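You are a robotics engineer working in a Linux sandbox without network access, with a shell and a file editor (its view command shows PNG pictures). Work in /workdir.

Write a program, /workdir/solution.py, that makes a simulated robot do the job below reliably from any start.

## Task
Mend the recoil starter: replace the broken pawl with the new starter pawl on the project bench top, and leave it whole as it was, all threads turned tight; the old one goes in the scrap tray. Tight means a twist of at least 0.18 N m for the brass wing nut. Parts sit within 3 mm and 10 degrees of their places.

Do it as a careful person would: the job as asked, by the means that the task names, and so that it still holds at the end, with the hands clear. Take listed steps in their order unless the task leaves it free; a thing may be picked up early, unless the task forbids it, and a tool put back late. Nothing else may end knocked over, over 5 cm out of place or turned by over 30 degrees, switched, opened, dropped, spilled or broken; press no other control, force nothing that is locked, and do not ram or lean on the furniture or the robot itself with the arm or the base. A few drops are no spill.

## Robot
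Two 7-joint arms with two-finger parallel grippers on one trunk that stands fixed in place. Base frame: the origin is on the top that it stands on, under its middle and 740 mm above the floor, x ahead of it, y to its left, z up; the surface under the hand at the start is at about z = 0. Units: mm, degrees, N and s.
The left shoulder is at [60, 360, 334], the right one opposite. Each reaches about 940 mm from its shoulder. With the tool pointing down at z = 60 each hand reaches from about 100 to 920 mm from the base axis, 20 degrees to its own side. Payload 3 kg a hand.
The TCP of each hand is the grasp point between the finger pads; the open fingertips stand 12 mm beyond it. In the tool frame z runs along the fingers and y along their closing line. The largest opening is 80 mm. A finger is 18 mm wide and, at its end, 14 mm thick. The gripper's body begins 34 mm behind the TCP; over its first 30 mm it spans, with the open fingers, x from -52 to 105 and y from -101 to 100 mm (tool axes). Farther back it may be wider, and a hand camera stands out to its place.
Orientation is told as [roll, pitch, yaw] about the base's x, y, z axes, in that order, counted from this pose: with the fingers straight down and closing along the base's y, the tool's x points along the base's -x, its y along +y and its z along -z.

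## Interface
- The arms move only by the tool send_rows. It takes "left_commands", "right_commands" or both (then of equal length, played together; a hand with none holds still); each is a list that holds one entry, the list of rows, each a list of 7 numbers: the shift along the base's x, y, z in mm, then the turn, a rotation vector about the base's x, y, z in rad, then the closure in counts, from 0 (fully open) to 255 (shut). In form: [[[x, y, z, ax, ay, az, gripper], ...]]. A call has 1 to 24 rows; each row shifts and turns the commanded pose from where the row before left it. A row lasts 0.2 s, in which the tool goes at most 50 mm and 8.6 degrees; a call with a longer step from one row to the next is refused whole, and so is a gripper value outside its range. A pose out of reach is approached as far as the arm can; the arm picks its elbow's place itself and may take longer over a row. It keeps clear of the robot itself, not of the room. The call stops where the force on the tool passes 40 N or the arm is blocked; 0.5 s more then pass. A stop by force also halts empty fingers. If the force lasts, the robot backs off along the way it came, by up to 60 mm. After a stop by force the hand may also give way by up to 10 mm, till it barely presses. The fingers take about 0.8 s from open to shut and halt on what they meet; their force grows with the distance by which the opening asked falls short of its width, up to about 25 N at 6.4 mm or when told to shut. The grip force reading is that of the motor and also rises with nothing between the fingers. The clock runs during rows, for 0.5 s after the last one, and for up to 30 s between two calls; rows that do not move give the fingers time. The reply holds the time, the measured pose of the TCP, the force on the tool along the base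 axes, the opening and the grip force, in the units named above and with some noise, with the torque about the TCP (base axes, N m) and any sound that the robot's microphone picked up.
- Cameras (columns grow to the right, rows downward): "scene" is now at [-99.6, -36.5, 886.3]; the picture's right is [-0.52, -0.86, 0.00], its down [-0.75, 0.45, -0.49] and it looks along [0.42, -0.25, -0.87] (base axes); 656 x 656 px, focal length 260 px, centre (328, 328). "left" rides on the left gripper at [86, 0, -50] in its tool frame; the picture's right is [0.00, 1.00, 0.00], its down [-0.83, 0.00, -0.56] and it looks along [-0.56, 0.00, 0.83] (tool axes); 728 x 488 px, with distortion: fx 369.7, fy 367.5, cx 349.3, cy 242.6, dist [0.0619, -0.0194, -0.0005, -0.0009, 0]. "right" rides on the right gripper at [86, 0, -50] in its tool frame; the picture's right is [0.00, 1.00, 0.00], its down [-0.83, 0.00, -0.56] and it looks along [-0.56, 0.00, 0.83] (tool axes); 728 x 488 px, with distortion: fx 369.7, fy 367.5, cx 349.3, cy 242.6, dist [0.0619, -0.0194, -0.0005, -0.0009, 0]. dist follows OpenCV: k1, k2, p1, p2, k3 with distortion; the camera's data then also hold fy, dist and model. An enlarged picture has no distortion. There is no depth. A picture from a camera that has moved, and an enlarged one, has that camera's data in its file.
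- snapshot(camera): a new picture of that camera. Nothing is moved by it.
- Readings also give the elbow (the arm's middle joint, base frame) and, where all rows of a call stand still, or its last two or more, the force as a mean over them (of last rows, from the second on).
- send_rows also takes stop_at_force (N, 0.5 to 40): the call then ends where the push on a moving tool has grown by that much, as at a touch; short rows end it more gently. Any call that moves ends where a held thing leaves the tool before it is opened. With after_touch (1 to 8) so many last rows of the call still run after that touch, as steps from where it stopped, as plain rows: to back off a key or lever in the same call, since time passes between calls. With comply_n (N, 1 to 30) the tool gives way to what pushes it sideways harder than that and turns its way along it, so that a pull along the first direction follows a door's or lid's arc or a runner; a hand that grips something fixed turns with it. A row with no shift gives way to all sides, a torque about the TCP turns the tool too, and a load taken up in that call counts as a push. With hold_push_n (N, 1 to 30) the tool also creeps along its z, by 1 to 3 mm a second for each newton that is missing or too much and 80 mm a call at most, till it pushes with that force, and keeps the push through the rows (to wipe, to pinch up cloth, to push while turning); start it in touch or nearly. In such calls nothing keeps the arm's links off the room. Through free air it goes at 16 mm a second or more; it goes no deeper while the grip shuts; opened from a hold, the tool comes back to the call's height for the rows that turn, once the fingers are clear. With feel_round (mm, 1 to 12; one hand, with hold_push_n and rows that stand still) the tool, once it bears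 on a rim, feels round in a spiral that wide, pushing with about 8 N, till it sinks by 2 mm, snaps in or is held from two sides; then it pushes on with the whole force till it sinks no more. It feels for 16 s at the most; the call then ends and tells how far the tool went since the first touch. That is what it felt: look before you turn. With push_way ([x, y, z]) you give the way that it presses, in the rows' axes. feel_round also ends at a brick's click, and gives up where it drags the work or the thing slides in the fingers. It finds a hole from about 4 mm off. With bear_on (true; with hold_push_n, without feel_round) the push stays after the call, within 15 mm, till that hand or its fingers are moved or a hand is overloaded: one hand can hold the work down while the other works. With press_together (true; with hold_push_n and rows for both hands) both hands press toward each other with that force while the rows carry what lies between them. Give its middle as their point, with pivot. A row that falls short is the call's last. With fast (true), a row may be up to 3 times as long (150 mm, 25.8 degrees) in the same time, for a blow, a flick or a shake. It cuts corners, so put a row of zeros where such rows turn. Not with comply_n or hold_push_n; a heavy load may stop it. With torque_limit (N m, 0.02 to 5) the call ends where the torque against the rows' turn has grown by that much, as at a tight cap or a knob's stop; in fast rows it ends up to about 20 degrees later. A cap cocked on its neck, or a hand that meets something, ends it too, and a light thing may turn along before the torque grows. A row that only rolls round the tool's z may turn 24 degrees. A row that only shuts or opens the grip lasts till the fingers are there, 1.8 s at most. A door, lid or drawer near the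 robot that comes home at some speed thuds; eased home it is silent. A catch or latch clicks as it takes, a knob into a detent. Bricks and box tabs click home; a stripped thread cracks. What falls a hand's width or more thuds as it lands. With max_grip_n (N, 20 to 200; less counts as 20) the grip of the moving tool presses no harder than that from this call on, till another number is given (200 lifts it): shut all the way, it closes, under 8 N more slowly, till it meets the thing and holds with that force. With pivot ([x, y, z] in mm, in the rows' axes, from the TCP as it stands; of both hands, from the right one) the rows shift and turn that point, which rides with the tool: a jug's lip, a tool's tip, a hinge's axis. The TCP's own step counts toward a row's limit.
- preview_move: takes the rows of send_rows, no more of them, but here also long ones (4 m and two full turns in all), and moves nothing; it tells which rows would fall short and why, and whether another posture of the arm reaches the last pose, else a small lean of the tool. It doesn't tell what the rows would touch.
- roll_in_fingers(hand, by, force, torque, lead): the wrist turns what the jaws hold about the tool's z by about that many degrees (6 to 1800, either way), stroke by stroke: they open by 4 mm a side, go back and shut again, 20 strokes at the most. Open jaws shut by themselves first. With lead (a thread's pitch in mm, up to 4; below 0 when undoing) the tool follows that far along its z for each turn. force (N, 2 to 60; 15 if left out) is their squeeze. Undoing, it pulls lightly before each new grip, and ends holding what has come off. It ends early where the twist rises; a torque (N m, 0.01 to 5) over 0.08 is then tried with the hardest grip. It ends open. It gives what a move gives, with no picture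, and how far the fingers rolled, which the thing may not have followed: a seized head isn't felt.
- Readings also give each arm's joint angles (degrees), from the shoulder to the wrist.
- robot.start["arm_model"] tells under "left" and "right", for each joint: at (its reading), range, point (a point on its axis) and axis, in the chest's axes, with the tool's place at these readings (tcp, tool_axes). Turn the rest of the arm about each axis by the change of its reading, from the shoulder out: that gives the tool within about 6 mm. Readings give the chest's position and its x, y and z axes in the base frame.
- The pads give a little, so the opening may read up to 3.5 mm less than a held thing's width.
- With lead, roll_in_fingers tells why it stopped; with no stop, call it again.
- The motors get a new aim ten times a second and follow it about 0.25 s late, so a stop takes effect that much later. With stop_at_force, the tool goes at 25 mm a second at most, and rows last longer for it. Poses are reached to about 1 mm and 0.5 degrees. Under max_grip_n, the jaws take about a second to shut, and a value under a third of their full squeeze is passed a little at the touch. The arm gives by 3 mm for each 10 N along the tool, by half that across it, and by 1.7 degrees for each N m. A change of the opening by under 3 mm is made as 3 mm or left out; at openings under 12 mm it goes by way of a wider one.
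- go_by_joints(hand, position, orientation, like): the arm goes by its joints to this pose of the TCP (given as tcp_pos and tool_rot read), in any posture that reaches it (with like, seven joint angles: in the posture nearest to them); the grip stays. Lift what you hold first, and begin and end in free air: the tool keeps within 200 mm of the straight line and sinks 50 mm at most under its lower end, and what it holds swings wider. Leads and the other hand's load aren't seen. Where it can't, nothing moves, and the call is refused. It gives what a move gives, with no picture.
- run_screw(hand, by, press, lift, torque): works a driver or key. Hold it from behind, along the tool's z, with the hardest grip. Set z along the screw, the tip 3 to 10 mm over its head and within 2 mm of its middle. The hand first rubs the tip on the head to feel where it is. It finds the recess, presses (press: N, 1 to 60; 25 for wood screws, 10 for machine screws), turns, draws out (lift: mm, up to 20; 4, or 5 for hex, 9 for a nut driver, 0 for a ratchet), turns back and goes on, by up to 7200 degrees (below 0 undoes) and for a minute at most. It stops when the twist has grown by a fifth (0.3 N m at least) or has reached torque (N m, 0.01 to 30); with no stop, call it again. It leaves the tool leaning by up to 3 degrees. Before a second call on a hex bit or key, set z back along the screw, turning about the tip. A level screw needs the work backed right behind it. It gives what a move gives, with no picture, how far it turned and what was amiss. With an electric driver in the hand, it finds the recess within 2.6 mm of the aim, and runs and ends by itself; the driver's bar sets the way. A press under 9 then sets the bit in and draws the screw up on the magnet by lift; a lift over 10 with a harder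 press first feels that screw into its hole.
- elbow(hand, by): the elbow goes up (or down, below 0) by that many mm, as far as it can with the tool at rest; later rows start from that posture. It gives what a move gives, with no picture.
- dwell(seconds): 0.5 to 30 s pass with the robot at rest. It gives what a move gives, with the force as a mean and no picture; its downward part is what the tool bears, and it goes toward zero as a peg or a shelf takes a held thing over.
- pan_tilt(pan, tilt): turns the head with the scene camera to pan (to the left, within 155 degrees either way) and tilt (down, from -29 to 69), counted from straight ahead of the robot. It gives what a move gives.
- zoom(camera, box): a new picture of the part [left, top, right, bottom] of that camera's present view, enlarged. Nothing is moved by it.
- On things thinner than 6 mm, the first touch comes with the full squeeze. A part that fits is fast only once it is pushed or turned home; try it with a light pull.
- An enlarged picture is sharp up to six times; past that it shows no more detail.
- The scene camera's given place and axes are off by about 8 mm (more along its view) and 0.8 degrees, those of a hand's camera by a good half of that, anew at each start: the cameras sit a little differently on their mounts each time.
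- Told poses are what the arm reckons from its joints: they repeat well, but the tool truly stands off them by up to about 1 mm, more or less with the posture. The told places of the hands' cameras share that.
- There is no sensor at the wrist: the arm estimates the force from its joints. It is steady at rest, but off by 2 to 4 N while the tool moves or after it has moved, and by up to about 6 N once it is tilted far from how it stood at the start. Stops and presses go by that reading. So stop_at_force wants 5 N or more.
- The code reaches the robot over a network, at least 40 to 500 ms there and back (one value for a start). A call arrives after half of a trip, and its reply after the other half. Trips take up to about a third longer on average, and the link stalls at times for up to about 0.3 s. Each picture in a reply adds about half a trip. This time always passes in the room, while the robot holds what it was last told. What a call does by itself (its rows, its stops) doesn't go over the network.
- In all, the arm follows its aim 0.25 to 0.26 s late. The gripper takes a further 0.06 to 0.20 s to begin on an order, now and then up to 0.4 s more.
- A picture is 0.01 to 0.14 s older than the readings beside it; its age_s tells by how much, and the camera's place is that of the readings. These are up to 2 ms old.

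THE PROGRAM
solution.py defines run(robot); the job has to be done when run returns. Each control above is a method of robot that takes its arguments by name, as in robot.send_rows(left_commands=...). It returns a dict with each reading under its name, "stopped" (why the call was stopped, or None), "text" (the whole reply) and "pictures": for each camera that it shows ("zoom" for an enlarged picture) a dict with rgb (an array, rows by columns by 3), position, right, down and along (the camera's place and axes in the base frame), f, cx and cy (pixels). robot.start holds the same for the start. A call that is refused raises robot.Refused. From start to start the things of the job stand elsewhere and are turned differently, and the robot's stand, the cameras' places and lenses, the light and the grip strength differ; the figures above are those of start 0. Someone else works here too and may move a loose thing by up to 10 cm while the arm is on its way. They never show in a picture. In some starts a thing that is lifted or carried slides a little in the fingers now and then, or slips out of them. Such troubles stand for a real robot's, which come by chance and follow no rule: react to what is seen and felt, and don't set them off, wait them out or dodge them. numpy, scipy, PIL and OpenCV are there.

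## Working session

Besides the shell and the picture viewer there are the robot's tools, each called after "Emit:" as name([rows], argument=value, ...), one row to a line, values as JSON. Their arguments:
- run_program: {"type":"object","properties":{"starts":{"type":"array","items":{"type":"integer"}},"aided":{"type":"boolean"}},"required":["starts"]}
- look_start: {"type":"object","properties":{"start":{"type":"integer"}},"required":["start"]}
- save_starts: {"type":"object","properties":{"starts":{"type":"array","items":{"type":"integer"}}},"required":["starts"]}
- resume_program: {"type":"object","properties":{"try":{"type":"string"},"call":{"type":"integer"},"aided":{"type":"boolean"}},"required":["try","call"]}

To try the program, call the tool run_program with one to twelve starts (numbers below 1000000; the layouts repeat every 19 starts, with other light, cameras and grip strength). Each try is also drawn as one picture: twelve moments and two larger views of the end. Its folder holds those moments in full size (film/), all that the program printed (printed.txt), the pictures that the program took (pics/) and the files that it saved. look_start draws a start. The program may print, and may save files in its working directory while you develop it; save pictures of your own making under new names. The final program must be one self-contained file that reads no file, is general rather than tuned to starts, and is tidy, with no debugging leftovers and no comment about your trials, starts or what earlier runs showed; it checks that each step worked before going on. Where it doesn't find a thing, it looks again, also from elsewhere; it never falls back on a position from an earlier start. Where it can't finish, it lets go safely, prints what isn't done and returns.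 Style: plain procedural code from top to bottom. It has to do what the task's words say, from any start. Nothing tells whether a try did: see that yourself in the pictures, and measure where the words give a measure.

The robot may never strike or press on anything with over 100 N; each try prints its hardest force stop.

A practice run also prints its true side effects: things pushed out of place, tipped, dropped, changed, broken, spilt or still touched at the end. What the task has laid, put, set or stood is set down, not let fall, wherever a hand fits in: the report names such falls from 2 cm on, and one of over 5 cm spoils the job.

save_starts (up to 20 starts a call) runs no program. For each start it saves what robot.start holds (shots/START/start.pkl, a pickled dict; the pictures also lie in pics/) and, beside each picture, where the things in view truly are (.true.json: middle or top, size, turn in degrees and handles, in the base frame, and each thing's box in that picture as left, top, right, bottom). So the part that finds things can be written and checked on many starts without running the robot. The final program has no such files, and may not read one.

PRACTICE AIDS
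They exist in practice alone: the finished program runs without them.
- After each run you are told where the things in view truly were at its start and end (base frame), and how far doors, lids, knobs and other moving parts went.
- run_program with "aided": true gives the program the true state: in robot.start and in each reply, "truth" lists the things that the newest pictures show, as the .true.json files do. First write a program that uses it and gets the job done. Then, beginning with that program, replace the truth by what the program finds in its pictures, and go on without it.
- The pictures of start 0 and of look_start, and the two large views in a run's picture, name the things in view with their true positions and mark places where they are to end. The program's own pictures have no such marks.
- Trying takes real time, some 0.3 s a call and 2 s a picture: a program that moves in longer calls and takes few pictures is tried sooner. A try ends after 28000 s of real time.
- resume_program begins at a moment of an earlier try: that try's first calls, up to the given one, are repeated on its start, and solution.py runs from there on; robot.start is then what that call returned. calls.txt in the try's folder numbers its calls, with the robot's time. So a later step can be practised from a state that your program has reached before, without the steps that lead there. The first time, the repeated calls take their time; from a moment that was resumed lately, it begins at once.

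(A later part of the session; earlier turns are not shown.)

```bash
cd /workdir && cat src/30_vision.py src/32_search.py src/35_camera.py
```

```text
# ---------------------------------------------------------------- pictures

def make_view(picture, frame, screens=()):
    """A picture with its camera's pose in the base frame, and the solids that stand before the lens."""
    tone = np.log(picture["rgb"].astype(np.float32) + 30)
    view = {"rgb": picture["rgb"], "frame": frame, "screens": list(screens),
            "lens": (picture["f"], picture.get("fy", picture["f"]), picture["cx"], picture["cy"]),
            "dist": picture.get("dist", np.zeros(5)), "tone": cv2.GaussianBlur(tone, (0, 0), 0.8)}
    view["field"], view["floor"] = edge_field(cv2.GaussianBlur(tone, (0, 0), 1.2))
    return view


def edge_field(tone, valid=None):
    """Edge direction per pixel as a doubled angle, of length near 1 on an edge and near 0 elsewhere."""
    gx = cv2.Sobel(tone, cv2.CV_32F, 1, 0, scale=0.125)
    gy = cv2.Sobel(tone, cv2.CV_32F, 0, 1, scale=0.125)
    xx, yy, xy = (gx * gx).sum(2), (gy * gy).sum(2), (gx * gy).sum(2)
    valid = np.ones(xx.shape, bool) if valid is None else valid
    floor = np.clip(3 * np.sqrt(np.median((xx + yy)[valid])), 0.015, 0.06)
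    return np.dstack([xx - yy, 2 * xy]) * (valid / (xx + yy + floor ** 2)).astype(np.float32)[..., None], floor


def to_pixels(view, points):
    """Pixels of points that are given in the camera's frame; far outside for what the lens can't see."""
    x, y = (points[:, :2] / np.maximum(points[:, 2:], 1e-3)).T
    k1, k2, p1, p2, k3 = view["dist"]
    r2 = np.minimum(x * x + y * y, 2.5)
    gain = 1 + r2 * (k1 + r2 * (k2 + r2 * k3))
    x, y = np.clip(x, -3, 3), np.clip(y, -3, 3)
    fx, fy, cx, cy = view["lens"]
    return np.c_[cx + fx * (x * gain + 2 * p1 * x * y + p2 * (r2 + 2 * x * x)),
                 cy + fy * (y * gain + 2 * p2 * x * y + p1 * (r2 + 2 * y * y))]


def sample(image, pixels):
    pixels = pixels.astype(np.float32)
    return cv2.remap(image, pixels[..., 0], pixels[..., 1], cv2.INTER_LINEAR, borderMode=cv2.BORDER_REPLICATE)


def in_picture(view, pixels, margin=3):
    """Which pixels lie in the picture, and not on a place that has been struck out."""
    height, width = view["rgb"].shape[:2]
    inside = ((pixels >= margin) & (pixels < [width - margin, height - margin])).all(-1)
    if "struck" in view:
        columns, rows = np.moveaxis(np.where(inside[..., None], pixels, 0).astype(int), -1, 0)
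        inside &= view["struck"][rows, columns] == 0
    return inside


def outline_in(view, shape, pose):
    """Visible edge points of a shape at a pose in the camera's frame, their pixels and normals,
    and the share of the shape's outline that the picture holds."""
    back = np.linalg.inv(pose)
    whole = len(edges_seen(shape, back[:3, 3])[0]) if view["screens"] else 0
    points, ways = edges_seen(shape, back[:3, 3], placed(view["screens"], back))
    pixels = to_pixels(view, carry_points(pose, points))
    along = to_pixels(view, carry_points(pose, points + 0.1 * ways)) - pixels
    normals = np.c_[-along[:, 1], along[:, 0]] / (np.linalg.norm(along, axis=1)[:, None] + 1e-9)
    inside = in_picture(view, pixels)
    return points[inside], pixels[inside], normals[inside], inside.sum() / max(whole, len(points), 1)


def agreement(view, shape, pose):
    """How well the picture's edges bear out a shape at a pose in the base frame: 0 not at all, 1 wholly.
    Edges of every direction have to be there, so that a mere pair of lines passes for nothing."""
    _, pixels, normals, share = outline_in(view, shape, np.linalg.inv(view["frame"]) @ pose)
    if len(pixels) < 10:
        return 0.0
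    doubled = np.c_[normals[:, 0] ** 2 - normals[:, 1] ** 2, 2 * normals[:, 0] * normals[:, 1]]
    slack = 0.15 * view["lens"][0] / np.linalg.norm(view["frame"][:3, 3] - pose[:3, 3])
    across = pixels[:, None] + normals[:, None] * np.array([-slack, 0, slack])[:, None]
    support = (sample(view["field"], across) * doubled[:, None]).sum(2).max(1)
    by_direction = 1 + doubled @ ring(1, 0)["points"][:, :2].T
    weakest = (support @ by_direction / by_direction.sum(0)).min()
    return float(min(support.mean(), weakest + 0.08) * min(1, share / 0.6))


def nearest_edges(view, pixels, normals, reach):
    """For each pixel, the distance along its normal to the likeliest edge within reach, and a weight."""
    steps = np.arange(-reach - 1, reach + 1.01, 0.5)
    across = pixels[:, None] + normals[:, None] * steps[:, None]
    beside = 1.2 * np.c_[normals[:, 1], -normals[:, 0]][:, None]
    profile = sum(sample(view["tone"], across + k * beside) for k in (-1, 0, 1)) / 3
    slope = np.linalg.norm(profile[:, 2:] - profile[:, :-2], axis=2)
    before, middle, after, steps = slope[:, :-2], slope[:, 1:-1], slope[:, 2:], steps[2:-2]
    strength = middle / (middle + 2 * view["floor"]) * ((middle >= before) & (middle > after))
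    best = (strength * np.exp(-(steps / reach) ** 2)).argmax(1)
    before, middle, after, strength = (a[np.arange(len(best)), best] for a in (before, middle, after, strength))
    fine = np.clip(0.25 * (before - after) / np.minimum(before - 2 * middle + after, -1e-9), -0.25, 0.25)
    return steps[best] + fine, np.where(middle > 0.7 * view["floor"], strength, 0)


def fit_edges(terms, guess, spread, reaches, start=None):
    """Fit numbers so that shapes lie on the edges in pictures.

    terms(numbers) lists (view, shape, pose in that camera's frame); spread is how far
    each number may plausibly lie from its guess; reaches are the search widths in mm."""
    guess, spread = np.array(guess, float), np.array(spread, float)
    numbers = np.array(guess if start is None else start, float)
    for reach in reaches:
        marks = []
        for view, shape, pose in terms(numbers):
            points, pixels, normals, _ = outline_in(view, shape, pose)
            if len(points) < 5:
                marks.append(None)
                continue
            per_mm = view["lens"][0] / np.median(carry_points(pose, points)[:, 2])
            width = max(2.0, np.round(reach * per_mm))
            offset, weight = nearest_edges(view, pixels, normals, width)
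            marks.append((points, pixels + offset[:, None] * normals, normals, weight, width, per_mm))
        if not any(marks):
            break

        def misses(values):
            return np.concatenate([((to_pixels(view, carry_points(pose, mark[0])) - mark[1]) * mark[2]).sum(1)
                                   for (view, _, pose), mark in zip(terms(values), marks) if mark])

        weight, width, per_mm = (np.concatenate([np.broadcast_to(mark[k], len(mark[0])) for mark in marks if mark])
                                 for k in (3, 4, 5))
        miss = misses(numbers)
        slopes = np.stack([misses(numbers + step) - miss for step in np.eye(len(guess)) * 1e-3], 1) * 1e3
        change = np.zeros(len(guess))
        for _ in range(6):
            trust = weight / (1 + ((miss + slopes @ change) / (0.35 * width)) ** 2) ** 2
            trust /= (0.5 + 0.4 * per_mm) ** 2
            change = np.linalg.solve(slopes.T @ (trust[:, None] * slopes) + np.diag(spread ** -2.0),
                                     -slopes.T @ (trust * miss) - (numbers - guess) / spread ** 2)
        numbers += change
    return numbers
LOOSELY = (3, 3, 2, 8, 6, 6), (2.5, 1.5, 1.5, 1, 0.6, 0.6)


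def shifted(pose, numbers):
    """A pose shifted and turned by up to six numbers: x, y, z, yaw and two tilts, in the base frame's axes."""
    x, y, z, yaw, roll, pitch = np.pad(numbers, (0, 6 - len(numbers)))
    moved = pose_at(0, 0, 0, yaw, (roll, pitch, 0)) @ pose
    moved[:3, 3] = pose[:3, 3] + (x, y, z)
    return moved


def refine(views, shape, pose, spread=(5, 5, 0.5, 8), reaches=(2.5, 1.5, 1.0, 0.6, 0.6)):
    """How well a shape fits the views near a given pose, and the pose at which it fits best."""
    backs = [np.linalg.inv(view["frame"]) for view in views]

    def terms(numbers):
        return [(view, shape, back @ shifted(pose, numbers)) for view, back in zip(views, backs)]

    pose = shifted(pose, fit_edges(terms, np.zeros(len(spread)), spread, reaches))
    return np.mean([agreement(view, shape, pose) for view in views]), pose


def climb(views, shape, pose):
    """Like refine, for a part that may lean: it goes on for as long as the fit gets better."""
    best = refine(views, shape, pose, *LOOSELY)
    for _ in range(4):
        further = refine(views, shape, best[1], *LOOSELY)
        if further[0] < best[0] + 0.01:
            break
        best = further
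    return best


def ranked(matches):
    return sorted(matches, key=lambda match: -match[0])


def candidates(view, shape, pose, radius, turn):
    """Slide a shape over the level it lies on, by up to radius and turned by up to turn either way.
    Returns the best match of each patch as (score, pose), the best first."""
    eye, back, middle = view["frame"][:3, 3], np.linalg.inv(view["frame"]), pose[:3, 3]
    points = carry_points(pose, joined(shape)["points"])
    level, size = np.median(points[:, 2]), np.hypot(*(points - middle)[:, :2].T).max()
    grain = max(1.0, size / 70)
    patches = int(np.ceil(radius / max(0.15 * (eye[2] - level), 15)))
    side, pad = int(2 * radius / patches / grain) + 1, int((1.1 * size + 15) / grain)
    cells = (np.arange(patches * side + 2 * pad) - pad - patches * side // 2) * grain
    xs, ys = np.meshgrid(middle[0] + cells, middle[1] + cells)
    pixels = to_pixels(view, carry_points(back, np.c_[xs.ravel(), ys.ravel(), np.full(xs.size, level)]))
    pixels = pixels.reshape(*xs.shape, 2)
    valid = in_picture(view, pixels)
    if not valid.any():
        return []
    blur = max(0.3, 0.4 * grain * view["lens"][0] / np.linalg.norm(eye - middle))
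    tone = sample(cv2.GaussianBlur(view["tone"], (0, 0), blur), pixels)
    field, _ = edge_field(cv2.GaussianBlur(tone, (0, 0), 0.7), valid)
    steps = int(np.radians(turn) * size / (2 * grain) + 0.5)
    found = []
    for row, column in np.ndindex(patches, patches):
        shift = cells[np.array([column, row]) * side + pad + side // 2]
        patch = field[row * side:(row + 1) * side + 2 * pad, column * side:(column + 1) * side + 2 * pad]
        if np.linalg.norm(shift) > radius + side * grain / 2 or not patch[pad:-pad, pad:-pad].any():
            continue
        best = (0.0, pose)
        for yaw in np.arange(-steps, steps + 1) * turn / max(steps, 1):
            trial = shifted(pose, [*shift, 0, yaw])
            points, ways = edges_seen(shape, carry_points(np.linalg.inv(trial), eye))
            rays = [carry_points(trial, ends) - eye for ends in (points, points + 0.1 * ways)]
            here, next_ = ((eye + ray * (level - eye[2]) / ray[:, 2:] - trial[:3, 3])[:, :2] for ray in rays)
            across = 2 * np.arctan2(*(next_ - here).T[::-1]) + np.pi
            cell = np.clip(np.round(here / grain).astype(int) + pad, 0, 2 * pad)
            stencil = np.zeros((2 * pad + 1, 2 * pad + 1, 2), np.float32)
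            np.add.at(stencil, (cell[:, 1], cell[:, 0]), np.c_[np.cos(across), np.sin(across)] / len(cell))
            _, score, _, peak = cv2.minMaxLoc(cv2.matchTemplate(patch, stencil, cv2.TM_CCORR))
            if score > best[0]:
                best = (score, shifted(trial, (np.array(peak) - side // 2) * grain))
        found.append(best)
    return ranked(found)


def best_of(matches, otherwise):
    return max(matches, key=lambda match: match[0], default=(0.0, otherwise))


def locate(view, shape, pose, radius, turn, spread=(5, 5, 0.5, 8)):
    """The agreement and the pose of a shape's best match within a radius and a turn of a pose."""
    trials = candidates(view, shape, pose, radius, turn)[:3]
    return best_of([refine([view], shape, trial, spread) for _, trial in trials], pose)


def along_sight(view, pose, height):
    """A pose slid along the line of sight to another height."""
    ray = pose[:3, 3] - view["frame"][:3, 3]
    return shifted(pose, ray * (height - pose[2, 3]) / ray[2])


def locate_in_depth(view, shape, pose, radius, turn):
    """Like locate, for a thing on the bench and a camera whose height is only roughly known."""
    trials = [trial for height in range(-18, 19, 3)
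              for trial in candidates(view, shape, along_sight(view, pose, height), radius, turn)[:1]]
    return best_of([refine([view], shape, trial, (5, 5, 3, 5)) for _, trial in ranked(trials)[:4]], pose)
MOUNT = pose_at(-86, 0, 50, 90, (145.77, 0, 0))


def fingers_at(width):
    finger = [box(-9.5, 9.5, width / 2 - 0.3, width / 2 + 15, -12.5, 12, 50),
              box(-12, 12, width / 2 + 4, width / 2 + 60, 2, 60, 50)]
    return finger + placed(finger, pose_at(0, 0, 0, 180))


def look(job, hand, at=None, half=0.0):
    """A view from a hand's camera; with a point, enlarged to that many mm either side of it."""
    mount = job["mount"][hand]
    frame = hand_pose(job, hand) @ mount
    if at is None:
        picture = job["robot"].snapshot(camera=hand)["pictures"][hand]
    else:
        lens = job["lens"][hand]
        point = carry_points(np.linalg.inv(frame), [at])
        size = np.array(lens["rgb"].shape[1::-1])
        reach = size / 2 * np.clip(half * lens["lens"][0] / max(point[0, 2], 1) / (size[1] / 2), 1 / 6, 1)
        middle = np.clip(to_pixels(lens, point)[0], reach, size - reach)
        corners = [int(round(v)) for v in (*(middle - reach), *(middle + reach))]
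        picture = job["robot"].zoom(camera=hand, box=corners)["pictures"]["zoom"]
    view = make_view(picture, frame, placed(fingers_at(job["now"][hand + "_width"]), np.linalg.inv(mount)))
    view["hand"] = hand_pose(job, hand)
    return view


def calibrate(views, shape, pose):
    """Fit the camera's place on the hand and a thing's place on the bench to views from several sides.
    Returns the poorest agreement among the views, the camera's mount and the thing's pose."""
    rows, places = [], []
    for view in views:
        view["frame"] = view["hand"] @ MOUNT
        score, seen = locate_in_depth(view, shape, pose, 26, 2)
        rows.append(score ** 4 * np.c_[np.eye(3)[:, :2], -view["frame"][:3, :3]])
        places.append(score ** 4 * seen[:3, 3])
    x, y, *offset = np.linalg.lstsq(np.vstack(rows), np.concatenate(places), rcond=None)[0]
    pose = pose_at(x, y, 0, yaw_of(pose))

    def mount(n):
        return MOUNT @ pose_at(*n[:3], 0, n[3:6])

    def terms(n):
        return [(view, shape, np.linalg.inv(view["hand"] @ mount(n)) @ shifted(pose, [n[6], n[7], 0, n[8]]))
                for view in views]

    numbers = fit_edges(terms, [0] * 9, [6, 6, 6, 0.5, 0.5, 0.5, 10, 10, 5], (2, 1.5, 1.5, 1, 1, 0.6, 0.6),
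                        offset + [0] * 6)
    pose = shifted(pose, [numbers[6], numbers[7], 0, numbers[8]])
    score = min(agreement(dict(view, frame=view["hand"] @ mount(numbers)), shape, pose) for view in views)
    return score, mount(numbers), pose
```

```bash
cd /workdir && cat src/40_motion.py src/50_find.py
```

```text
# ---------------------------------------------------------------- moving the hands
# A hand's pose is that of its TCP, with z up and the camera behind (at -x) while the fingers point down.

MIDDLE_YAW = {"left": -100.0, "right": 10.0}
STILL = [0.0] * 6
SHOULDER = {"left": np.array([60.0, 360.0]), "right": np.array([60.0, -360.0])}
ELBOW_ROOM = 340.0  # with its wrist much nearer to its shoulder than this, an arm folds up
CROSSING = np.array([325.0, -175.0])  # the right hand changes sides here, well short of the leaflet


class Unfinished(Exception):
    """The job can't go on."""


class OutOfReach(Unfinished):
    """One hand can't get at a part."""


def hand_pose(job, hand):
    now = job["now"]
    pose = pose_at(*now[hand + "_tcp_pos"])
    pose[:3, :3] = Rotation.from_euler("xyz", now[hand + "_tool_rot"], degrees=True).as_matrix()
    return pose


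def hand_yaw(job, hand):
    return nearest_angle(yaw_of(hand_pose(job, hand)), MIDDLE_YAW[hand])


def wrist_from_shoulder(hand, pose):
    return carry_points(pose, [0, 0, 250])[:2] - SHOULDER[hand]


def between(hand, start, goal, shares):
    """Poses on the straight line between two, the wrist turning the way that stays within its range."""
    ends = []
    for pose in start, goal:
        yaw = nearest_angle(yaw_of(pose), MIDDLE_YAW[hand])
        lean = Rotation.from_matrix((pose_at(0, 0, 0, -yaw) @ pose)[:3, :3]).as_rotvec(degrees=True)
        ends.append(np.array([*pose[:3, 3], yaw, *lean]))
    steps = [ends[0] + share * (ends[1] - ends[0]) for share in shares]
    return [pose_at(*step[:4], step[4:]) for step in steps], np.linalg.norm((ends[1] - ends[0])[3:])


def send(job, hand, rows, width=None, **options):
    """Play rows of shift and turn with the jaws at an opening; returns why the robot stopped, if it did."""
    if width is not None:
        job["width"][hand] = width
    closure = float(np.clip(255 * (1 - job["width"][hand] / 80), 0, 255))
    rows = [[*map(float, row), closure] for row in rows]
    for first in range(0, len(rows), 24):
        job["now"] = job["robot"].send_rows(**{hand + "_commands": [rows[first:first + 24]]}, **options)
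        if job["now"]["stopped"]:
            break
    return job["now"]["stopped"]


def rows_along(path):
    return [[*(b - a)[:3, 3], *Rotation.from_matrix(b[:3, :3] @ a[:3, :3].T).as_rotvec()]
            for a, b in zip(path, path[1:])]


def move(job, hand, *poses, width=None, step=30.0, **options):
    """Go through poses on straight lines and come to rest; returns why the robot stopped, if it did."""
    rows = []
    for start, goal in zip((hand_pose(job, hand), *poses), poses):
        _, turn = between(hand, start, goal, [])
        count = int(max(np.linalg.norm((goal - start)[:3, 3]) / step, turn / 8)) + 1
        rows += rows_along(between(hand, start, goal, np.linspace(0, 1, count + 1))[0])
    return send(job, hand, rows + [STILL], width, **options)


def overreach(points):
    """How far points stand out beyond the near part of the bench, toward the post and the leaflet."""
    x, y = np.atleast_2d(points)[:, :2].T
    return max(0, (x - 395 - 0.9 * np.maximum(0, -20 - y)).max())


def with_room_to_turn(pose):
    return shifted(pose, [-overreach(pose[:2, 3] + (115, 0))])


def way_to(job, hand, goal):
    """Poses that lead up, over the things and down to a goal. A part is carried no higher than it must be."""
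    path = [hand_pose(job, hand)]
    stations = [with_room_to_turn(path[0]), with_room_to_turn(goal), goal]
    if hand == "right" and (path[0][1, 3] > CROSSING[1]) != (goal[1, 3] > CROSSING[1]):
        halfway = between(hand, path[0], goal, [0.5])[0][0]
        stations.insert(1, shifted(halfway, CROSSING - halfway[:2, 3]))
    for station in stations:
        _, turn = between(hand, path[-1], station, [])
        count = int(max(np.hypot(*(station - path[-1])[:2, 3]) / 28, turn / 60) + 0.99)
        path += between(hand, path[-1], station, np.linspace(0, 1, count + 1)[1:])[0]
    heights = np.interp([np.hypot(*(pose - job["starter"])[:2, 3]) for pose in path], [80, 130, 170, 210],
                        [122, 88, 88, 55] if job["held"][hand] else [122, 122, 110, 90])
    return [raised(pose, max(0, height - pose[2, 3])) for pose, height in zip(path, heights)] + [goal]


def in_reach(job, hand, goal):
    path = [hand_pose(job, hand), *way_to(job, hand, goal)]
    path = [*path[:-2:len(path) // 20 + 1], *path[-2:]]
    rows = [[*map(float, row), 0.0] for row in rows_along(path)]
    return "fall short" not in job["robot"].preview_move(**{hand + "_commands": [rows]})["text"]


def travel(job, hand, goal, width=None):
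    """Go to a pose by way of free air; False if the hand lost what it held on the way."""
    for attempt in range(4):
        stopped = move(job, hand, *way_to(job, hand, goal), width=width)
        here = hand_pose(job, hand)
        if job["held"][hand] and not holding(job, hand):
            return False
        strayed = hand == "left" and attempt == 0 and goal[2, 3] < 200 and abs(elbow_strayed(job)) > 30
        if not stopped and not strayed and np.linalg.norm((here - goal)[:3, 3]) < 10:
            return True
        move(job, hand, raised(here, max(20, 135 - here[2, 3])))
        set_elbow(job, hand)
    raise Unfinished(f"the {hand} arm's way is barred")


def settle(job, hand, goal, within=0.3):
    """Bring the hand exactly over a pose. Small steps stick in the joints, so each try comes down from above."""
    for _ in range(5):
        here = hand_pose(job, hand)
        turn = Rotation.from_matrix(here[:3, :3] @ goal[:3, :3].T).magnitude()
        if np.hypot(*(here - goal)[:2, 3]) < within and abs((here - goal)[2, 3]) < 1.5 and turn < 0.012:
            return
        move(job, hand, raised(goal, 6), goal, step=3)


def lower(job, hand, height):
    """Go gently down to a height, or till something bears; returns how far above it the hand ended."""
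    for _ in range(3):
        gap = hand_pose(job, hand)[2, 3] - height
        count = int(gap / 1.3) + 1
        if gap < 1.2 or not send(job, hand, [[0, 0, -gap / count, 0, 0, 0]] * count, stop_at_force=6):
            break
        if job["held"][hand] and not holding(job, hand):
            break
    return hand_pose(job, hand)[2, 3] - height


def grip(job, hand, width):
    send(job, hand, [STILL], width)
    return job["now"][hand + "_width"]


def holding(job, hand):
    """Whether the jaws are shut on a part: the stud, which they may meet when one slips out, is thinner than any."""
    return job["width"][hand] == 0 and job["now"][hand + "_width"] > 8.5


def go_by_joints(job, hand, position, orientation, like):
    """Go to a pose in the posture nearest to given joint angles; False if the robot finds no way there."""
    try:
        job["now"] = job["robot"].go_by_joints(hand=hand, position=position, orientation=orientation, like=like)
    except job["robot"].Refused:
        return False
    return not job["now"]["stopped"]


def easy_posture(job, hand):
    """Rough joint angles for a hand's present pose, the left elbow swung out only as far as the wrist's turn asks."""
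    x, y = wrist_from_shoulder(hand, hand_pose(job, hand))
    heading, yaw = np.degrees(np.arctan2(y, x)), hand_yaw(job, hand)
    side, swing = (-1, -12 - 0.18 * yaw) if hand == "left" else (1, 0)
    return [side * heading - swing, 10, swing, 140, -0.8 * swing, 50, side * (heading - yaw) - swing / 2]


def elbow_strayed(job):
    """By how many degrees the left elbow has swung too far out, toward the post."""
    return job["now"]["left_joint angles"][2] - easy_posture(job, "left")[2]


def set_elbow(job, hand):
    """In free air, swing an elbow back to its place."""
    if hand == "right" or abs(elbow_strayed(job)) > 5:
        like = [float(angle) for angle in easy_posture(job, hand)]
        go_by_joints(job, hand, job["now"][hand + "_tcp_pos"], job["now"][hand + "_tool_rot"], like)
# ---------------------------------------------------------------- finding things

LIKELY, SURE, CERTAIN = 0.4, 0.55, 0.7
LOOKOUTS = {"left": [(320, -130, 250, -70), (300, -220, 250, -10), (240, -60, 220, -60), (330, -100, 220, -150),
                     (250, 20, 220, -190)],
            "right": [(420, -400, 220, -20), (380, -300, 220, -30), (450, -520, 220, 20), (330, -150, 220, 60)]}


def starter_shape(job, without=None):
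    """The starter with the parts that are on it now."""
    shape = HOUSING + SPINDLE + [piece for seat in SEATS for piece in placed(PIN_AND_RIBS, seat)]
    for name, pose in job["on"].items():
        if name != without:
            shape = shape + placed(PARTS[name]["shape"], pose)
    return shape


def behind(view, shape, pose):
    """The view with a shape at a pose counted among what hides other things."""
    return dict(view, screens=view["screens"] + placed(shape, np.linalg.inv(view["frame"]) @ pose))


def look_past_load(job, hand):
    view = look(job, hand)
    if job["held"][hand]:
        name, held = job["held"][hand]
        view = behind(view, PARTS[name]["shape"], view["hand"] @ held)
    return view


def look_closely(job, hand, name, pose, margin):
    view = look(job, hand, middle_of(name, pose), PARTS[name]["size"] + margin)
    return behind(view, starter_shape(job), job["starter"])


def views_from_above(job, hand):
    """Go from lookout to lookout; yields each view, and the place on the bench in its middle."""
    for lookout in LOOKOUTS[hand]:
        here = hand_pose(job, hand)
        move(job, hand, raised(here, max(0, 200 - here[2, 3])))
        travel(job, hand, pose_at(*lookout))
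        view = look_past_load(job, hand)
        yield view, pose_at(*carry_points(view["hand"], [100, 0, 0])[:2], 0)


def survey_starter(job):
    for view, ahead in views_from_above(job, "left"):
        _, pose = locate(view, RIM, ahead, 240, 0, (8, 8, 4))
        _, pose = locate_in_depth(view, RIM, pose, 12, 0)
        score, pose = locate(view, HOUSING, pose, 4, 180, (8, 8, 4, 5))
        if score > SURE:
            job["starter"] = pose_at(*pose[:2, 3], 0, yaw_of(pose))
            return
    raise Unfinished("the starter can't be found")


def calibrate_on_starter(job):
    """Look at the starter from several sides, to learn its place and that of the left camera on its hand."""
    for _ in range(3):
        survey_starter(job)
        x, y = job["starter"][:2, 3]
        travel(job, "left", pose_at(x, y, 190, -60))
        set_elbow(job, "left")
        views = [look(job, "left")]
        for dx, dy, z, yaw in (-10, 45, 135, -5), (35, -20, 135, -60), (-15, 30, 135, -120), (0, 0, 130, -185):
            travel(job, "left", pose_at(x + dx, y + dy, z, yaw))
            views.append(look(job, "left"))
        shape = HOUSING + placed(PLATE[:1], job["on"]["guide plate"])
        score, mount, pose = calibrate(views, shape, job["starter"])
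        if score > CERTAIN:
            job["mount"]["left"], job["starter"] = mount, pose
            return
    raise Unfinished("the starter can't be made out")


def see_starter(job):
    """Note where the starter stands now, from where the left hand is. Returns the view, or None
    if it had to be sought from elsewhere."""
    view = look_past_load(job, "left")
    _, pose = locate(view, RIM, job["starter"], 14, 0)
    score, pose = locate(view, HOUSING, pose, 2, 8)
    if score < CERTAIN:
        survey_starter(job)
        return None
    _, job["starter"] = refine([view], starter_shape(job, "wing nut"), pose, (2, 2, 0.5, 2), (1, 0.6, 0.6))
    return view


def survey_tray(job):
    for view, ahead in views_from_above(job, "right"):
        _, pose = locate(view, TRAY, ahead, 180, 90, (8, 8, 4, 5))
        score, pose = locate_in_depth(view, TRAY, pose, 12, 3)
        if score > SURE:
            job["tray"] = pose_at(*pose[:2, 3], 0, yaw_of(pose))
            return
    raise Unfinished("the scrap tray can't be found")


def calibrate_on_tray(job):
    """Look at the tray from several sides, to learn its place and that of the right camera on its hand."""
    for _ in range(3):
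        survey_tray(job)
        x, y = job["tray"][:2, 3]
        views = []
        for dx, dy, z, yaw in (0, 0, 170, 0), (-20, -20, 130, 70), (10, 20, 130, -70):
            travel(job, "right", pose_at(x + dx, y + dy, z, yaw))
            views.append(look(job, "right"))
        score, mount, pose = calibrate(views, TRAY, job["tray"])
        if score > SURE:
            job["mount"]["right"], job["tray"] = mount, pose
            return
    raise Unfinished("the scrap tray can't be made out")


def lying(name, pose, rest, level):
    """A part's pose when it rests in a given way on a level, with its middle over that of another pose."""
    rested = pose_at(0, 0, 0, yaw_of(pose), rest)
    points = points_of(name, rested)
    return shifted(rested, [*(middle_of(name, pose) - points.mean(0))[:2], level - points[:, 2].min()])


def turns_of(name, rest):
    return PARTS[name]["period"] / 2 if rest in (UPRIGHT, (180, 0, 0)) else 180


def levels(job):
    """What a loose part may come to lie on: its height, and from and to what distance from the stud it is found."""
    top = [(NUT_Z, 0, 35), (THREAD_Z, 0, 8)] if "guide plate" in job["on"] else [(PLATE_Z, 0, 30)]
    return [(0, 70, np.inf), (12, 70, np.inf), (20, 70, 170), (REEL_Z, 0, 80)] + top


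def other_things(job, name):
    """The shape, in the base frame, of all that has been found so far, but for one part."""
    things = [(starter_shape(job, name) + LABEL, job["starter"]), (PARTS_BOARD, job["board"]),
              (TRAY_EDGES + TRAY_WALLS, job["tray"])]
    things += [(PARTS[other]["shape"], pose) for other, pose in job["at"].items() if other != name]
    return [piece for shape, pose in things if pose is not None for piece in placed(shape, pose)]


def without_others(job, view, name):
    """The view with the edges of the other things struck out, so that none of them passes for a part."""
    back = np.linalg.inv(view["frame"])
    points, pixels, _, _ = outline_in(view, other_things(job, name), back)
    struck = np.zeros(view["rgb"].shape[:2], np.uint8)
    for pixel, depth in zip(pixels.astype(int).tolist(), carry_points(back, points)[:, 2]):
        cv2.circle(struck, pixel, int(1.2 * view["lens"][0] / depth + 1), 1, -1)
    return dict(view, struck=struck)


def match_part(job, view, name, near):
    """A part's best matches along the line of sight to a pose: as it may lie on anything, or else leaning any way."""
    shape, middle, matches = PARTS[name]["shape"], pose_at(*middle_of(name, near)), [(0.0, near)]
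    for rests, supports in (PARTS[name]["rests"], levels(job)), (ANY_WAY, [(4, 70, np.inf), (REEL_Z, 0, 80)]):
        trials = []
        for (level, inner, outer), rest in product(supports, rests):
            pose = lying(name, near, rest, level)
            pose = shifted(pose, (along_sight(view, middle, middle_of(name, pose)[2]) - middle)[:2, 3])
            if inner - 14 < np.hypot(*(middle_of(name, pose) - job["starter"][:3, 3])[:2]) < outer + 14:
                trials += candidates(view, shape, pose, 14, turns_of(name, rest))[:1]
        trials = [pose for _, pose in ranked(trials)]
        leaning = [climb([view], shape, pose) for pose in trials[:5]]
        matches += [refine([view], shape, pose) for pose in trials[:10]]
        matches += [(score - 0.06, pose) for score, pose in leaning]
        if ranked(matches)[0][0] > CERTAIN:
            break
    return ranked(matches)


def see_part(job, hand, name, least=SURE):
    """Look closely for a part where and as it is thought to lie, and note its pose; True if it is there."""
    part, near = PARTS[name], job["at"][name]
    score, pose = locate(look_closely(job, hand, name, near, 12), part["shape"], near, 12, min(30, part["period"] / 2))
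    if score > least:
        job["at"][name] = pose
    return score > least


def light_spots(job, view, name):
    """The lightest places on the dark reel that no known part accounts for."""
    back, green = np.linalg.inv(view["frame"]) @ job["starter"], view["tone"][..., 1].copy()
    for piece in starter_shape(job, name)[len(HOUSING):]:
        cv2.fillConvexPoly(green, cv2.convexHull(to_pixels(view, carry_points(back, piece["points"])).astype("i4")), 0)
    spots = grid(range(-70, 71), range(-70, 71), REEL_Z)
    pixels = to_pixels(view, carry_points(back, spots + (0, 0, 5))).reshape(141, 141, 2)
    green, spots = sample(green, pixels), spots.reshape(141, 141, 3)
    free = (green > 3) & (np.hypot(spots[..., 0], spots[..., 1]) < 70) & in_picture(view, pixels)
    light = cv2.GaussianBlur(np.clip(green - np.median(green), 0, 0.6) * free, (0, 0), 5)
    peaks = (light == cv2.dilate(light, np.ones((21, 21)))) & (light > 0.12)
    return [job["starter"] @ pose_at(*spot) for spot in spots[peaks][np.argsort(-light[peaks])[:3]]]


def hints_in(job, view, name, near, guess):
    """Yields places in a wide view where a part may lie, the likeliest first."""
    shape, rest_of_view = PARTS[name]["shape"], without_others(job, view, name)
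    areas = [(near, 6, 170), (shifted(near, (job["starter"] - near)[:2, 3]), 55, 70)]

    def outlines(rests):
        hints = [hint for rest in rests for middle, level, radius in areas for hint
                 in candidates(rest_of_view, shape, lying(name, middle, rest, level), radius, turns_of(name, rest))]
        hints = [refine([rest_of_view], shape, pose, *LOOSELY) for _, pose in ranked(hints)[:12 + 3 * len(rests)]]
        return [pose for score, pose in ranked(hints)[:3 * len(rests)] if score > 0.3]

    yield from outlines(PARTS[name]["rests"][:1])
    yield guess
    yield from light_spots(job, view, name)
    yield from outlines(PARTS[name]["rests"][1:])


def close_looks(job, hand, name, hints):
    """Enlarge one hinted place after another; yields sightings: a close view with the part's matches in it."""
    seen, eye = [], {"frame": hand_pose(job, hand) @ job["mount"][hand]}
    for hint in hints:
        place = along_sight(eye, pose_at(*middle_of(name, hint)), 0)[:2, 3]
        if len(seen) < 13 and all(np.hypot(*(place - other)) > 10 for other in seen):
            seen.append(place)
            view = look_closely(job, hand, name, hint, 22)
            yield view, match_part(job, without_others(job, view, name), name, hint)


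def meeting_point(name, sightings):
    """Where the lines of sight to the best matches of two sightings cross, or None if they don't."""
    eyes = np.array([view["frame"][:3, 3] for view, _ in sightings])
    rays = [middle_of(name, matches[0][1]) for _, matches in sightings] - eyes
    rays /= np.linalg.norm(rays, axis=1, keepdims=True)
    ends = eyes + rays * np.linalg.lstsq(np.c_[rays[0], -rays[1]], eyes[1] - eyes[0], rcond=None)[0][:, None]
    if rays[0] @ rays[1] < 0.975 and np.linalg.norm(ends[0] - ends[1]) < 16 and -20 < ends[:, 2].mean() < 120:
        return ends.mean(0)
    return None


def match_both(job, name, sightings):
    """A part's best match in two sightings from different sides; one that reaches into the starter doesn't count."""
    shape, things, found = PARTS[name]["shape"], placed(starter_shape(job, name), job["starter"]) + BENCH, []
    views = [view for view, _ in sightings]
    for (view, matches), other in zip(sightings, views[::-1]):
        for _, pose in matches[:6]:
            slid = [along_sight(view, pose, pose[2, 3] + rise) for rise in np.arange(-30, 31, 1.5)]
            found.append(climb(views, shape, max(slid, key=lambda trial: agreement(other, shape, trial))))
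    return best_of([match for match in found if within(things, points_of(name, match[1]), 3).mean() < 0.1], None)


def views_round(job, hand, near):
    """Yields views from above with the place in their middle: from several sides of a pose, then farther afield."""
    for turn in 35, -85, 80:
        goal = pose_at(*near[:2, 3], 190, MIDDLE_YAW[hand] + turn) @ pose_at(-20, 0, 0)
        away = wrist_from_shoulder(hand, goal)
        goal = with_room_to_turn(shifted(goal, away * max(0, ELBOW_ROOM / np.hypot(*away) - 1)))
        if in_reach(job, hand, goal):
            travel(job, hand, goal, 80)
            yield look(job, hand), near
    yield from views_from_above(job, hand)


def seek(job, hand, name):
    """Look for a loose part till views from two sides agree on it, and note its pose.
    One view won't do: the leaflet has drawings of the parts."""
    guess, earlier, best = job["at"][name], [], (0.0, None)
    for view, near in views_round(job, hand, guess):
        earlier.sort(key=lambda sighting: -sighting[1][0][0])
        leads, fresh = [matches[0][1] for _, matches in earlier[:3] if matches[0][0] > LIKELY], []
        for sighting in close_looks(job, hand, name, chain(leads, hints_in(job, view, name, near, guess))):
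            fresh.append(sighting)
            pairs = [(other, sighting) for other in earlier if max(other[1][0][0], sighting[1][0][0]) > LIKELY
                     and meeting_point(name, (other, sighting)) is not None]
            best = best_of([best, *(match_both(job, name, pair) for pair in pairs[:1])], None)
            if (best if earlier else sighting[1][0])[0] > CERTAIN:
                break
        if best[0] > 0.62:
            break
        earlier += fresh
    if best[0] < SURE:
        raise Unfinished(f"the {name} can't be found")
    job["at"][name] = best[1]


def survey_board(job):
    """Find the new pawl, and the parts board round it."""
    job["at"]["new pawl"] = pose_at(230, -100, 12)
    seek(job, "left", "new pawl")
    near = pose_at(*job["at"]["new pawl"][:2, 3], 0, yaw_of(job["at"]["new pawl"]))
    score, pose = locate(look(job, "left"), PARTS_BOARD, near, 70, 180)
    job["board"] = pose_at(*pose[:2, 3], 0, yaw_of(pose)) if score > SURE else near


def match_held(view, shape, pose, turn):
    """The agreement and the pose of a shape that may have slid, swung or turned in the fingers from a pose."""
    trials = [pose]
    for swing in 0, -12, 12:
        swung = view["hand"] @ pose_at(0, 0, -7, 0, (0, swing, 0)) @ pose_at(0, 0, 7) @ np.linalg.inv(view["hand"])
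        trials += [trial for _, trial in candidates(view, shape, swung @ pose, 8, turn)[:1]]
    return best_of([refine([view], shape, trial, *LOOSELY) for trial in trials], pose)


def see_held(job, hand):
    """Note how the part lies in the fingers; False if it can't be made out there."""
    name, held = job["held"][hand]
    if not holding(job, hand):
        return False
    part, near = PARTS[name], hand_pose(job, hand) @ held
    view = look_closely(job, hand, name, near, 6)
    for shape in [*part.get("finer", []), part["shape"]]:
        score, pose = match_held(view, shape, near, min(30, part["period"]))
        if score > SURE:
            job["held"][hand] = name, np.linalg.inv(view["hand"]) @ pose
            return True
    return False
```

```bash
cd /workdir && cat src/60_handle.py
```

```text
# ---------------------------------------------------------------- taking and placing parts
# A grasp is the hand's pose, the opening on the way there, and the width at which the jaws meet the part.

EASY_YAW = {"left": -85.0, "right": 25.0}
WRIST_RANGE, STROKE = (-205.0, 15.0), (-200.0, -20.0)
FORWARD_LEAN, BACKWARD_LEAN = {"guide plate": 62.0, "wing nut": 62.0, "new pawl": 56.0, "sound pawl": 56.0}, 24.0
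FINGER = np.vstack([grid(np.linspace(-10, 10, 7), np.linspace(-1, 15, 6), [-13, -7, 0]),
                    grid(np.linspace(-12, 12, 7), np.linspace(0, 32, 9), [10, 22])])
GRIPPER = np.vstack([grid(np.linspace(-34, 34, 11), np.linspace(-102, 102, 31), 33),
                     grid(np.linspace(-106, 42, 23), np.linspace(-45, 45, 14), 33),
                     grid(53, np.linspace(-100, 100, 41), np.linspace(44, 110, 12)),
                     grid(55, np.linspace(-50, 50, 13), np.linspace(120, 240, 15))])


def within_wrist_range(yaw):
    return WRIST_RANGE[0] < nearest_angle(yaw, MIDDLE_YAW["left"]) < WRIST_RANGE[1]


def proper_grasp(name, pose, easy):
    """The grasp on an upright part with which it can be put in its place, at the hand's yaw nearest to an easy one."""
    part = PARTS[name]
    goal = pose @ part["grasp"]
    yaw = nearest_angle(yaw_of(goal), easy, 180) if part["period"] else easy
    return pose_at(*goal[:3, 3], yaw), part["opening"], part["across"]


def grasp_across(name, pose, yaw, aside, depth):
    """A grasp on a part however it lies, some mm beside its middle and with the fingertips a depth below where
    they touch it. Also returns its flaw: how far the touches miss being opposite each other, or lie on a wedge.
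    An overturned plate is taken leaning back, so that leaning forward can then stand it on its rim."""
    goal = pose_at(*middle_of(name, pose), yaw) @ pose_at(aside, 0, 0)
    points = carry_points(np.linalg.inv(goal), points_of(name, pose))
    floor, points = points[:, 2].min(), points[abs(points[:, 0]) < 8]
    y = points[:, 1]
    one, other = points[y > y.max() - 1].mean(0), points[y < y.min() + 1].mean(0)
    goal = goal @ pose_at(0, (y.min() + y.max()) / 2, max(min(one[2], other[2]) - depth, floor + 1.8) + 12)
    if name == "guide plate" and tilt_of(pose) > 150:
        goal = goal @ pose_at(0, 0, -6, 0, (0, -BACKWARD_LEAN, 0)) @ pose_at(0, 0, 7)
    wedge = np.ptp(y) - np.ptp(y[abs(points[:, 0]) < 5.7])
    return (goal, min(80, np.ptp(y) + 11), np.ptp(y)), np.hypot(*(one - other)[::2]) + 4 * wedge


def tipping_yaw(pose, near):
    """The hand's yaw at which leaning it forward tips a fallen part toward upright; else one in line with the part."""
    if not 15 < tilt_of(pose) < 165:
        return nearest_angle(yaw_of(pose), near, 180)
    return nearest_angle(np.degrees(np.arctan2(-pose[1, 2], -pose[0, 2])), near)


def clashes(things, goal, opening, margin=0.0):
    """How many points of the gripper and its open fingers, widened by a margin, would lie in the things."""
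    finger = FINGER * (1 + margin / 10, 1 + margin / 15, 1) + (0, opening / 2, 0)
    return within(things, carry_points(goal, np.vstack([finger, finger * (1, -1, 1), GRIPPER]))).sum()


def choose_grasp(job, hand, name, failed):
    """The best grasp on a loose part that has room, is in reach and is unlike those that failed:
    the proper one for a part that is to be fitted, or that for tipping it upright, or else a narrow and firm one."""
    pose, things = job["at"][name], other_things(job, name) + BENCH

    def cost(grasp, drawback):
        goal, opening, across = grasp
        strain = (max(0, abs(nearest_angle(yaw_of(goal) - MIDDLE_YAW[hand], 0)) - 100)
                  + max(0, ELBOW_ROOM + 30 - np.hypot(*wrist_from_shoulder(hand, goal))) / 2
                  + 5 * overreach(carry_points(goal, GRIPPER)))
        tips = (name != "broken pawl" and tilt_of(pose) > 35 and within_wrist_range(yaw_of(goal))
                and abs(tipping_yaw(np.linalg.inv(goal) @ pose, 0)) < 4)
        repeats = sum(np.linalg.norm((goal - other)[:3, 3]) < 5 and (goal[:2, 0] @ other[:2, 0]) > 0.9
                      for other in (pose @ held for held in failed))
        hits, grazes = clashes(things, goal, opening), clashes(things, goal, opening, 3)
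        return (drawback + 100 * (hits > 0) + hits + min(grazes, 15) + strain + 40 * repeats + 100 * (across < 10)
                - 50 * tips)

    proper = []
    if tilt_of(pose) < 10 and name != "broken pawl":
        goal, opening, across = proper_grasp(name, pose, EASY_YAW[hand])
        proper = [(goal @ pose_at(0, 0, 0, turn), opening, across) for turn in (0, 180)]
        if cost(proper[0], 0) < 30 and in_reach(job, hand, goal):
            return proper[0]
    options = [(cost(grasp, -70), grasp) for grasp in proper]
    for yaw in nearest_angle(tipping_yaw(pose, 0), MIDDLE_YAW[hand], 10) + np.arange(-150, 151, 10):
        trials = [(grasp_across(name, pose, yaw, aside, depth), abs(aside) - 2 * depth)
                  for aside in (0, -6, 6) for depth in (7, 5.5, 4, 2.5)]
        options.append(min(((cost(grasp, drawback + 2 * flaw + grasp[2] / 2), grasp)
                            for (grasp, flaw), drawback in trials), key=lambda option: option[0]))
    for _, grasp in sorted(options, key=lambda option: option[0]):
        if in_reach(job, hand, grasp[0]):
            return grasp
    raise OutOfReach(f"the {name} is out of the {hand} hand's reach")


def close_on(job, hand, name, pose, grasp):
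    """Come down round a part that lies at a pose and shut the jaws, softly at first; True if they have it."""
    goal, opening, across = grasp
    move(job, hand, raised(goal, max(24, (hand_pose(job, hand) - goal)[2, 3])), raised(goal, 24), width=opening)
    settle(job, hand, raised(goal, 24), 0.6)
    if lower(job, hand, goal[2, 3]) < 2.5:
        grip(job, hand, max(across - 2, 1))
        if -6.5 < grip(job, hand, 0) - across < 3.5 and holding(job, hand):
            job["held"][hand] = name, np.linalg.inv(hand_pose(job, hand)) @ pose
            return True
    grip(job, hand, opening)
    move(job, hand, raised(hand_pose(job, hand), 30))
    return False


def lift_off(job, hand):
    """Draw the held part gently up, clear of any pin or stud; True unless it is held back."""
    name, _ = job["held"][hand]
    top = hand_pose(job, hand)[2, 3] + PARTS[name]["lift"]
    for _ in range(2):
        count = int(top - hand_pose(job, hand)[2, 3]) + 1
        if not send(job, hand, [[0, 0, 1, 0, 0, 0]] * count + [STILL], stop_at_force=6) or not holding(job, hand):
            job["on"].pop(name, None)
            job["at"].pop(name, None)
            return True
    return False


def open_jaws(job, hand):
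    name, _ = job["held"][hand]
    job["held"][hand] = None
    grip(job, hand, min(80, max(PARTS[name]["opening"], job["now"][hand + "_width"] + 12)))
    here = hand_pose(job, hand)
    move(job, hand, raised(here, 10), raised(pose_at(*here[:3, 3], yaw_of(here)), 35))


def let_go(job, hand):
    """Open the jaws, rise clear and see where the part lies now, also if it had slipped out before."""
    name, held = job["held"][hand]
    job["at"][name], kept = hand_pose(job, hand) @ held, holding(job, hand)
    open_jaws(job, hand)
    if not (kept and tilt_of(job["at"][name]) < 10 and see_part(job, hand, name, 0.62)):
        seek(job, hand, name)


def pick_up(job, hand, name):
    """Take a loose part from wherever it lies. If that fails twice, another one may have been moved into the way."""
    failed = []
    for _ in range(12):
        goal, opening, _ = choose_grasp(job, hand, name, failed)
        travel(job, hand, raised(goal, 40), opening)
        if not see_part(job, hand, name):
            before = middle_of(name, job["at"][name])
            seek(job, hand, name)
            if np.linalg.norm(middle_of(name, job["at"][name]) - before) > 4:
                continue
        grasp, over = choose_grasp(job, hand, name, failed), raised(hand_pose(job, hand), -40)
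        if np.linalg.norm((grasp[0] - over)[:3, 3]) > 15 or grasp[0][:3, 0] @ over[:3, 0] < 0.8:
            travel(job, hand, raised(grasp[0], 40), grasp[1])
        failed.append(np.linalg.inv(job["at"][name]) @ grasp[0])
        if not close_on(job, hand, name, job["at"][name], grasp):
            for loose in job["at"] if len(failed) == 2 else [name]:
                seek(job, hand, loose)
        elif lift_off(job, hand) and holding(job, hand):
            return
        else:
            let_go(job, hand)
    raise Unfinished(f"the {name} can't be picked up")


def free_spots(job, name):
    """Clear places on the bench between the arms, those near the starter first."""
    spots = grid(range(180, 281, 10), range(-100, 71, 10), 0)
    spots = spots[np.hypot(*(spots[:, :2] - SHOULDER["left"]).T) > 365]

    def distance(pose):
        return np.hypot(*(spots[:, :2] - pose[:2, 3]).T)

    room = np.minimum(distance(job["starter"]) - 180, distance(job["board"]) - 110)
    for other, pose in job["at"].items():
        room = np.minimum(room, distance(pose) - PARTS[other]["size"] - PARTS[name]["size"] - 30)
    return spots[np.argsort(0.01 * distance(job["starter"]) - np.minimum(room, 0))[:25]]


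def hand_on(job, hand, place, yaw, lean=0.0):
    """The hand's pose over a place at which the lowest point of its load or of itself comes down on it."""
    name, held = job["held"][hand]
    goal = pose_at(*place, yaw, (0, lean, 0))
    points = np.vstack([points_of(name, held), [(-9, 0, -12), (9, 0, -12), (52, 0, 44)]])
    return raised(goal, place[2] - carry_points(goal, points)[:, 2].min())


def set_down(job, hand, goal):
    """Lower the held part till it bears and let go of it; True if it stayed in the fingers till then."""
    over = pose_at(*goal[:2, 3], goal[2, 3] + 12 + tilt_of(goal), yaw_of(goal))
    if holding(job, hand) and travel(job, hand, over) and tilt_of(goal) > 1:
        if move(job, hand, raised(goal, 40), raised(goal, 15)):
            travel(job, hand, over)
    if holding(job, hand):
        lower(job, hand, goal[2, 3] - 3)
    kept = holding(job, hand)
    let_go(job, hand)
    return kept


def set_aside(job, yaw=EASY_YAW["left"], lean=0.0):
    """Put what the left hand holds where there is room to take it again, fetching it if it slips out.
    The new pawl can go back on its board; there the hand leans away from the other arm's foot."""
    name, _ = job["held"]["left"]

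    def hindrance(goal):
        pose = goal @ job["held"]["left"][1]
        again, opening, _ = proper_grasp(name, pose, yaw)
        if tilt_of(pose) > 45:
            again = pose_at(*goal[:3, 3], tipping_yaw(pose, 0))
        return clashes(things, goal, opening) + clashes(things, again, opening)

    for _ in range(6):
        things = other_things(job, name)
        places = [(spot, yaw) for spot in free_spots(job, name)]
        if name == "new pawl":
            places[:0] = product([carry_points(job["board"], [0, 0, 12])], (-40, -30, -20, -50) if lean else [yaw])
        goals = [hand_on(job, "left", *place, lean) for place in places]
        if set_down(job, "left", min(goals, key=hindrance)):
            return
        pick_up(job, "left", name)
        lean = 0.0
    raise Unfinished(f"the {name} keeps slipping out of the fingers")


def set_right(job):
    """Put a badly held part down so that it can be taken better. One that is overturned is tipped onto its side,
    and one on its side toward upright; or it is turned so that it can be tipped next time."""
    name, held = job["held"]["left"]
    tilt, turn = tilt_of(held), tipping_yaw(held, 0)
    if tilt < 35:
        set_aside(job)
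    elif abs(turn) < 25:
        set_aside(job, lean=min(FORWARD_LEAN[name], tilt - 85 if tilt > 115 else tilt))
    else:
        set_aside(job, np.clip(MIDDLE_YAW["left"] - turn, *STROKE))


def hover_over(job, goal_of):
    """Bring the left hand to a pose that depends on the starter's, and see that the starter is there.
    False if the hand lost what it held."""
    for _ in range(4):
        if not travel(job, "left", goal_of(job["starter"])):
            return False
        before = job["starter"]
        if see_starter(job) and np.linalg.norm((job["starter"] - before)[:3, 3]) < 8:
            return True
    raise Unfinished("the starter can't be made out")


def take_off(job, name):
    """Lift a part off the starter and stand it on the bench."""
    def grasp(starter):
        return proper_grasp(name, starter @ job["on"][name], EASY_YAW["left"])

    for _ in range(4):
        grip(job, "left", PARTS[name]["opening"])
        hover_over(job, lambda starter: raised(grasp(starter)[0], 48))
        if close_on(job, "left", name, job["starter"] @ job["on"][name], grasp(job["starter"])):
            if lift_off(job, "left"):
                set_aside(job)
                return
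            open_jaws(job, "left")
    raise Unfinished(f"the {name} won't come off")


def hand_for(job, pose):
    """The left hand's pose that brings the held part to a pose."""
    name, held = job["held"]["left"]
    if tilt_of(held) < 2.5:
        held = pose_at(*carry_points(held, [0, 0, 5]), yaw_of(held)) @ pose_at(0, 0, -5)
    if PARTS[name]["period"] < 360:
        yaw = yaw_of(pose @ np.linalg.inv(held))
        pose = pose @ pose_at(0, 0, 0, nearest_angle(yaw, np.mean(STROKE), 180) - yaw)
    return pose @ np.linalg.inv(held)


def held_properly(job):
    """See whether the part in the left hand lies near enough to its proper grasp to be put in its place."""
    if not see_held(job, "left"):
        return False
    name, held = job["held"]["left"]
    off = held @ PARTS[name]["grasp"]
    return (tilt_of(off) < 8 and np.hypot(*off[:2, 3]) < 7 and -7 < off[2, 3] < 2.5
            and abs(job["now"]["left_width"] - PARTS[name]["across"]) < 4)


def lower_onto(job, home):
    """Carry the held part over its pin or stud and lower it there, feeling round for its hole if it bears too soon.
    True if it went all the way down."""
    name, _ = job["held"]["left"]
    lift = PARTS[name]["lift"] - (home[2, 3] - NUT_Z if name == "wing nut" else 0)

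    def above(starter, by):
        return raised(hand_for(job, starter @ home), by)

    for _ in range(3):
        if not hover_over(job, lambda starter: above(starter, max(lift + 8, 90 - home[2, 3]))):
            return False
        if move(job, "left", above(job["starter"], lift + 4)) or not held_properly(job):
            return False
        settle(job, "left", above(job["starter"], lift))
        bottom = above(job["starter"], -1.5)[2, 3]
        if lower(job, "left", bottom) > 3 and holding(job, "left"):
            send(job, "left", [STILL] * 2, hold_push_n=6, feel_round=2)
        if hand_pose(job, "left")[2, 3] - bottom <= 3 or not holding(job, "left"):
            return True
        move(job, "left", raised(hand_pose(job, "left"), lift))
    return False


def gone_home(job, name, home):
    """Whether a part that has just been seen sits at a pose on the starter; if so, it is noted as fitted."""
    off = np.linalg.inv(job["starter"] @ home) @ job["at"][name]
    turn = abs(yaw_of(off)) if PARTS[name]["period"] == 360 else 0
    if np.linalg.norm(off[:3, 3]) < 2.5 and max(tilt_of(off), turn) < 7:
        job["on"][name] = home @ pose_at(0, 0, 0, yaw_of(off))
        del job["at"][name]
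    return name in job["on"]


def put_on(job, name, home):
    """Fetch a loose part and fit it at a pose on the starter. Where it lies badly in the fingers,
    it is set down and taken anew."""
    for _ in range(14):
        pick_up(job, "left", name)
        proper = held_properly(job)
        if proper and not within_wrist_range(yaw_of(hand_for(job, job["starter"] @ home))):
            set_aside(job, WRIST_RANGE[1])
        elif (proper and lower_onto(job, home)) or not holding(job, "left"):
            let_go(job, "left")
        else:
            set_right(job)
        if gone_home(job, name, home):
            return
    raise Unfinished(f"the {name} won't go on")
```

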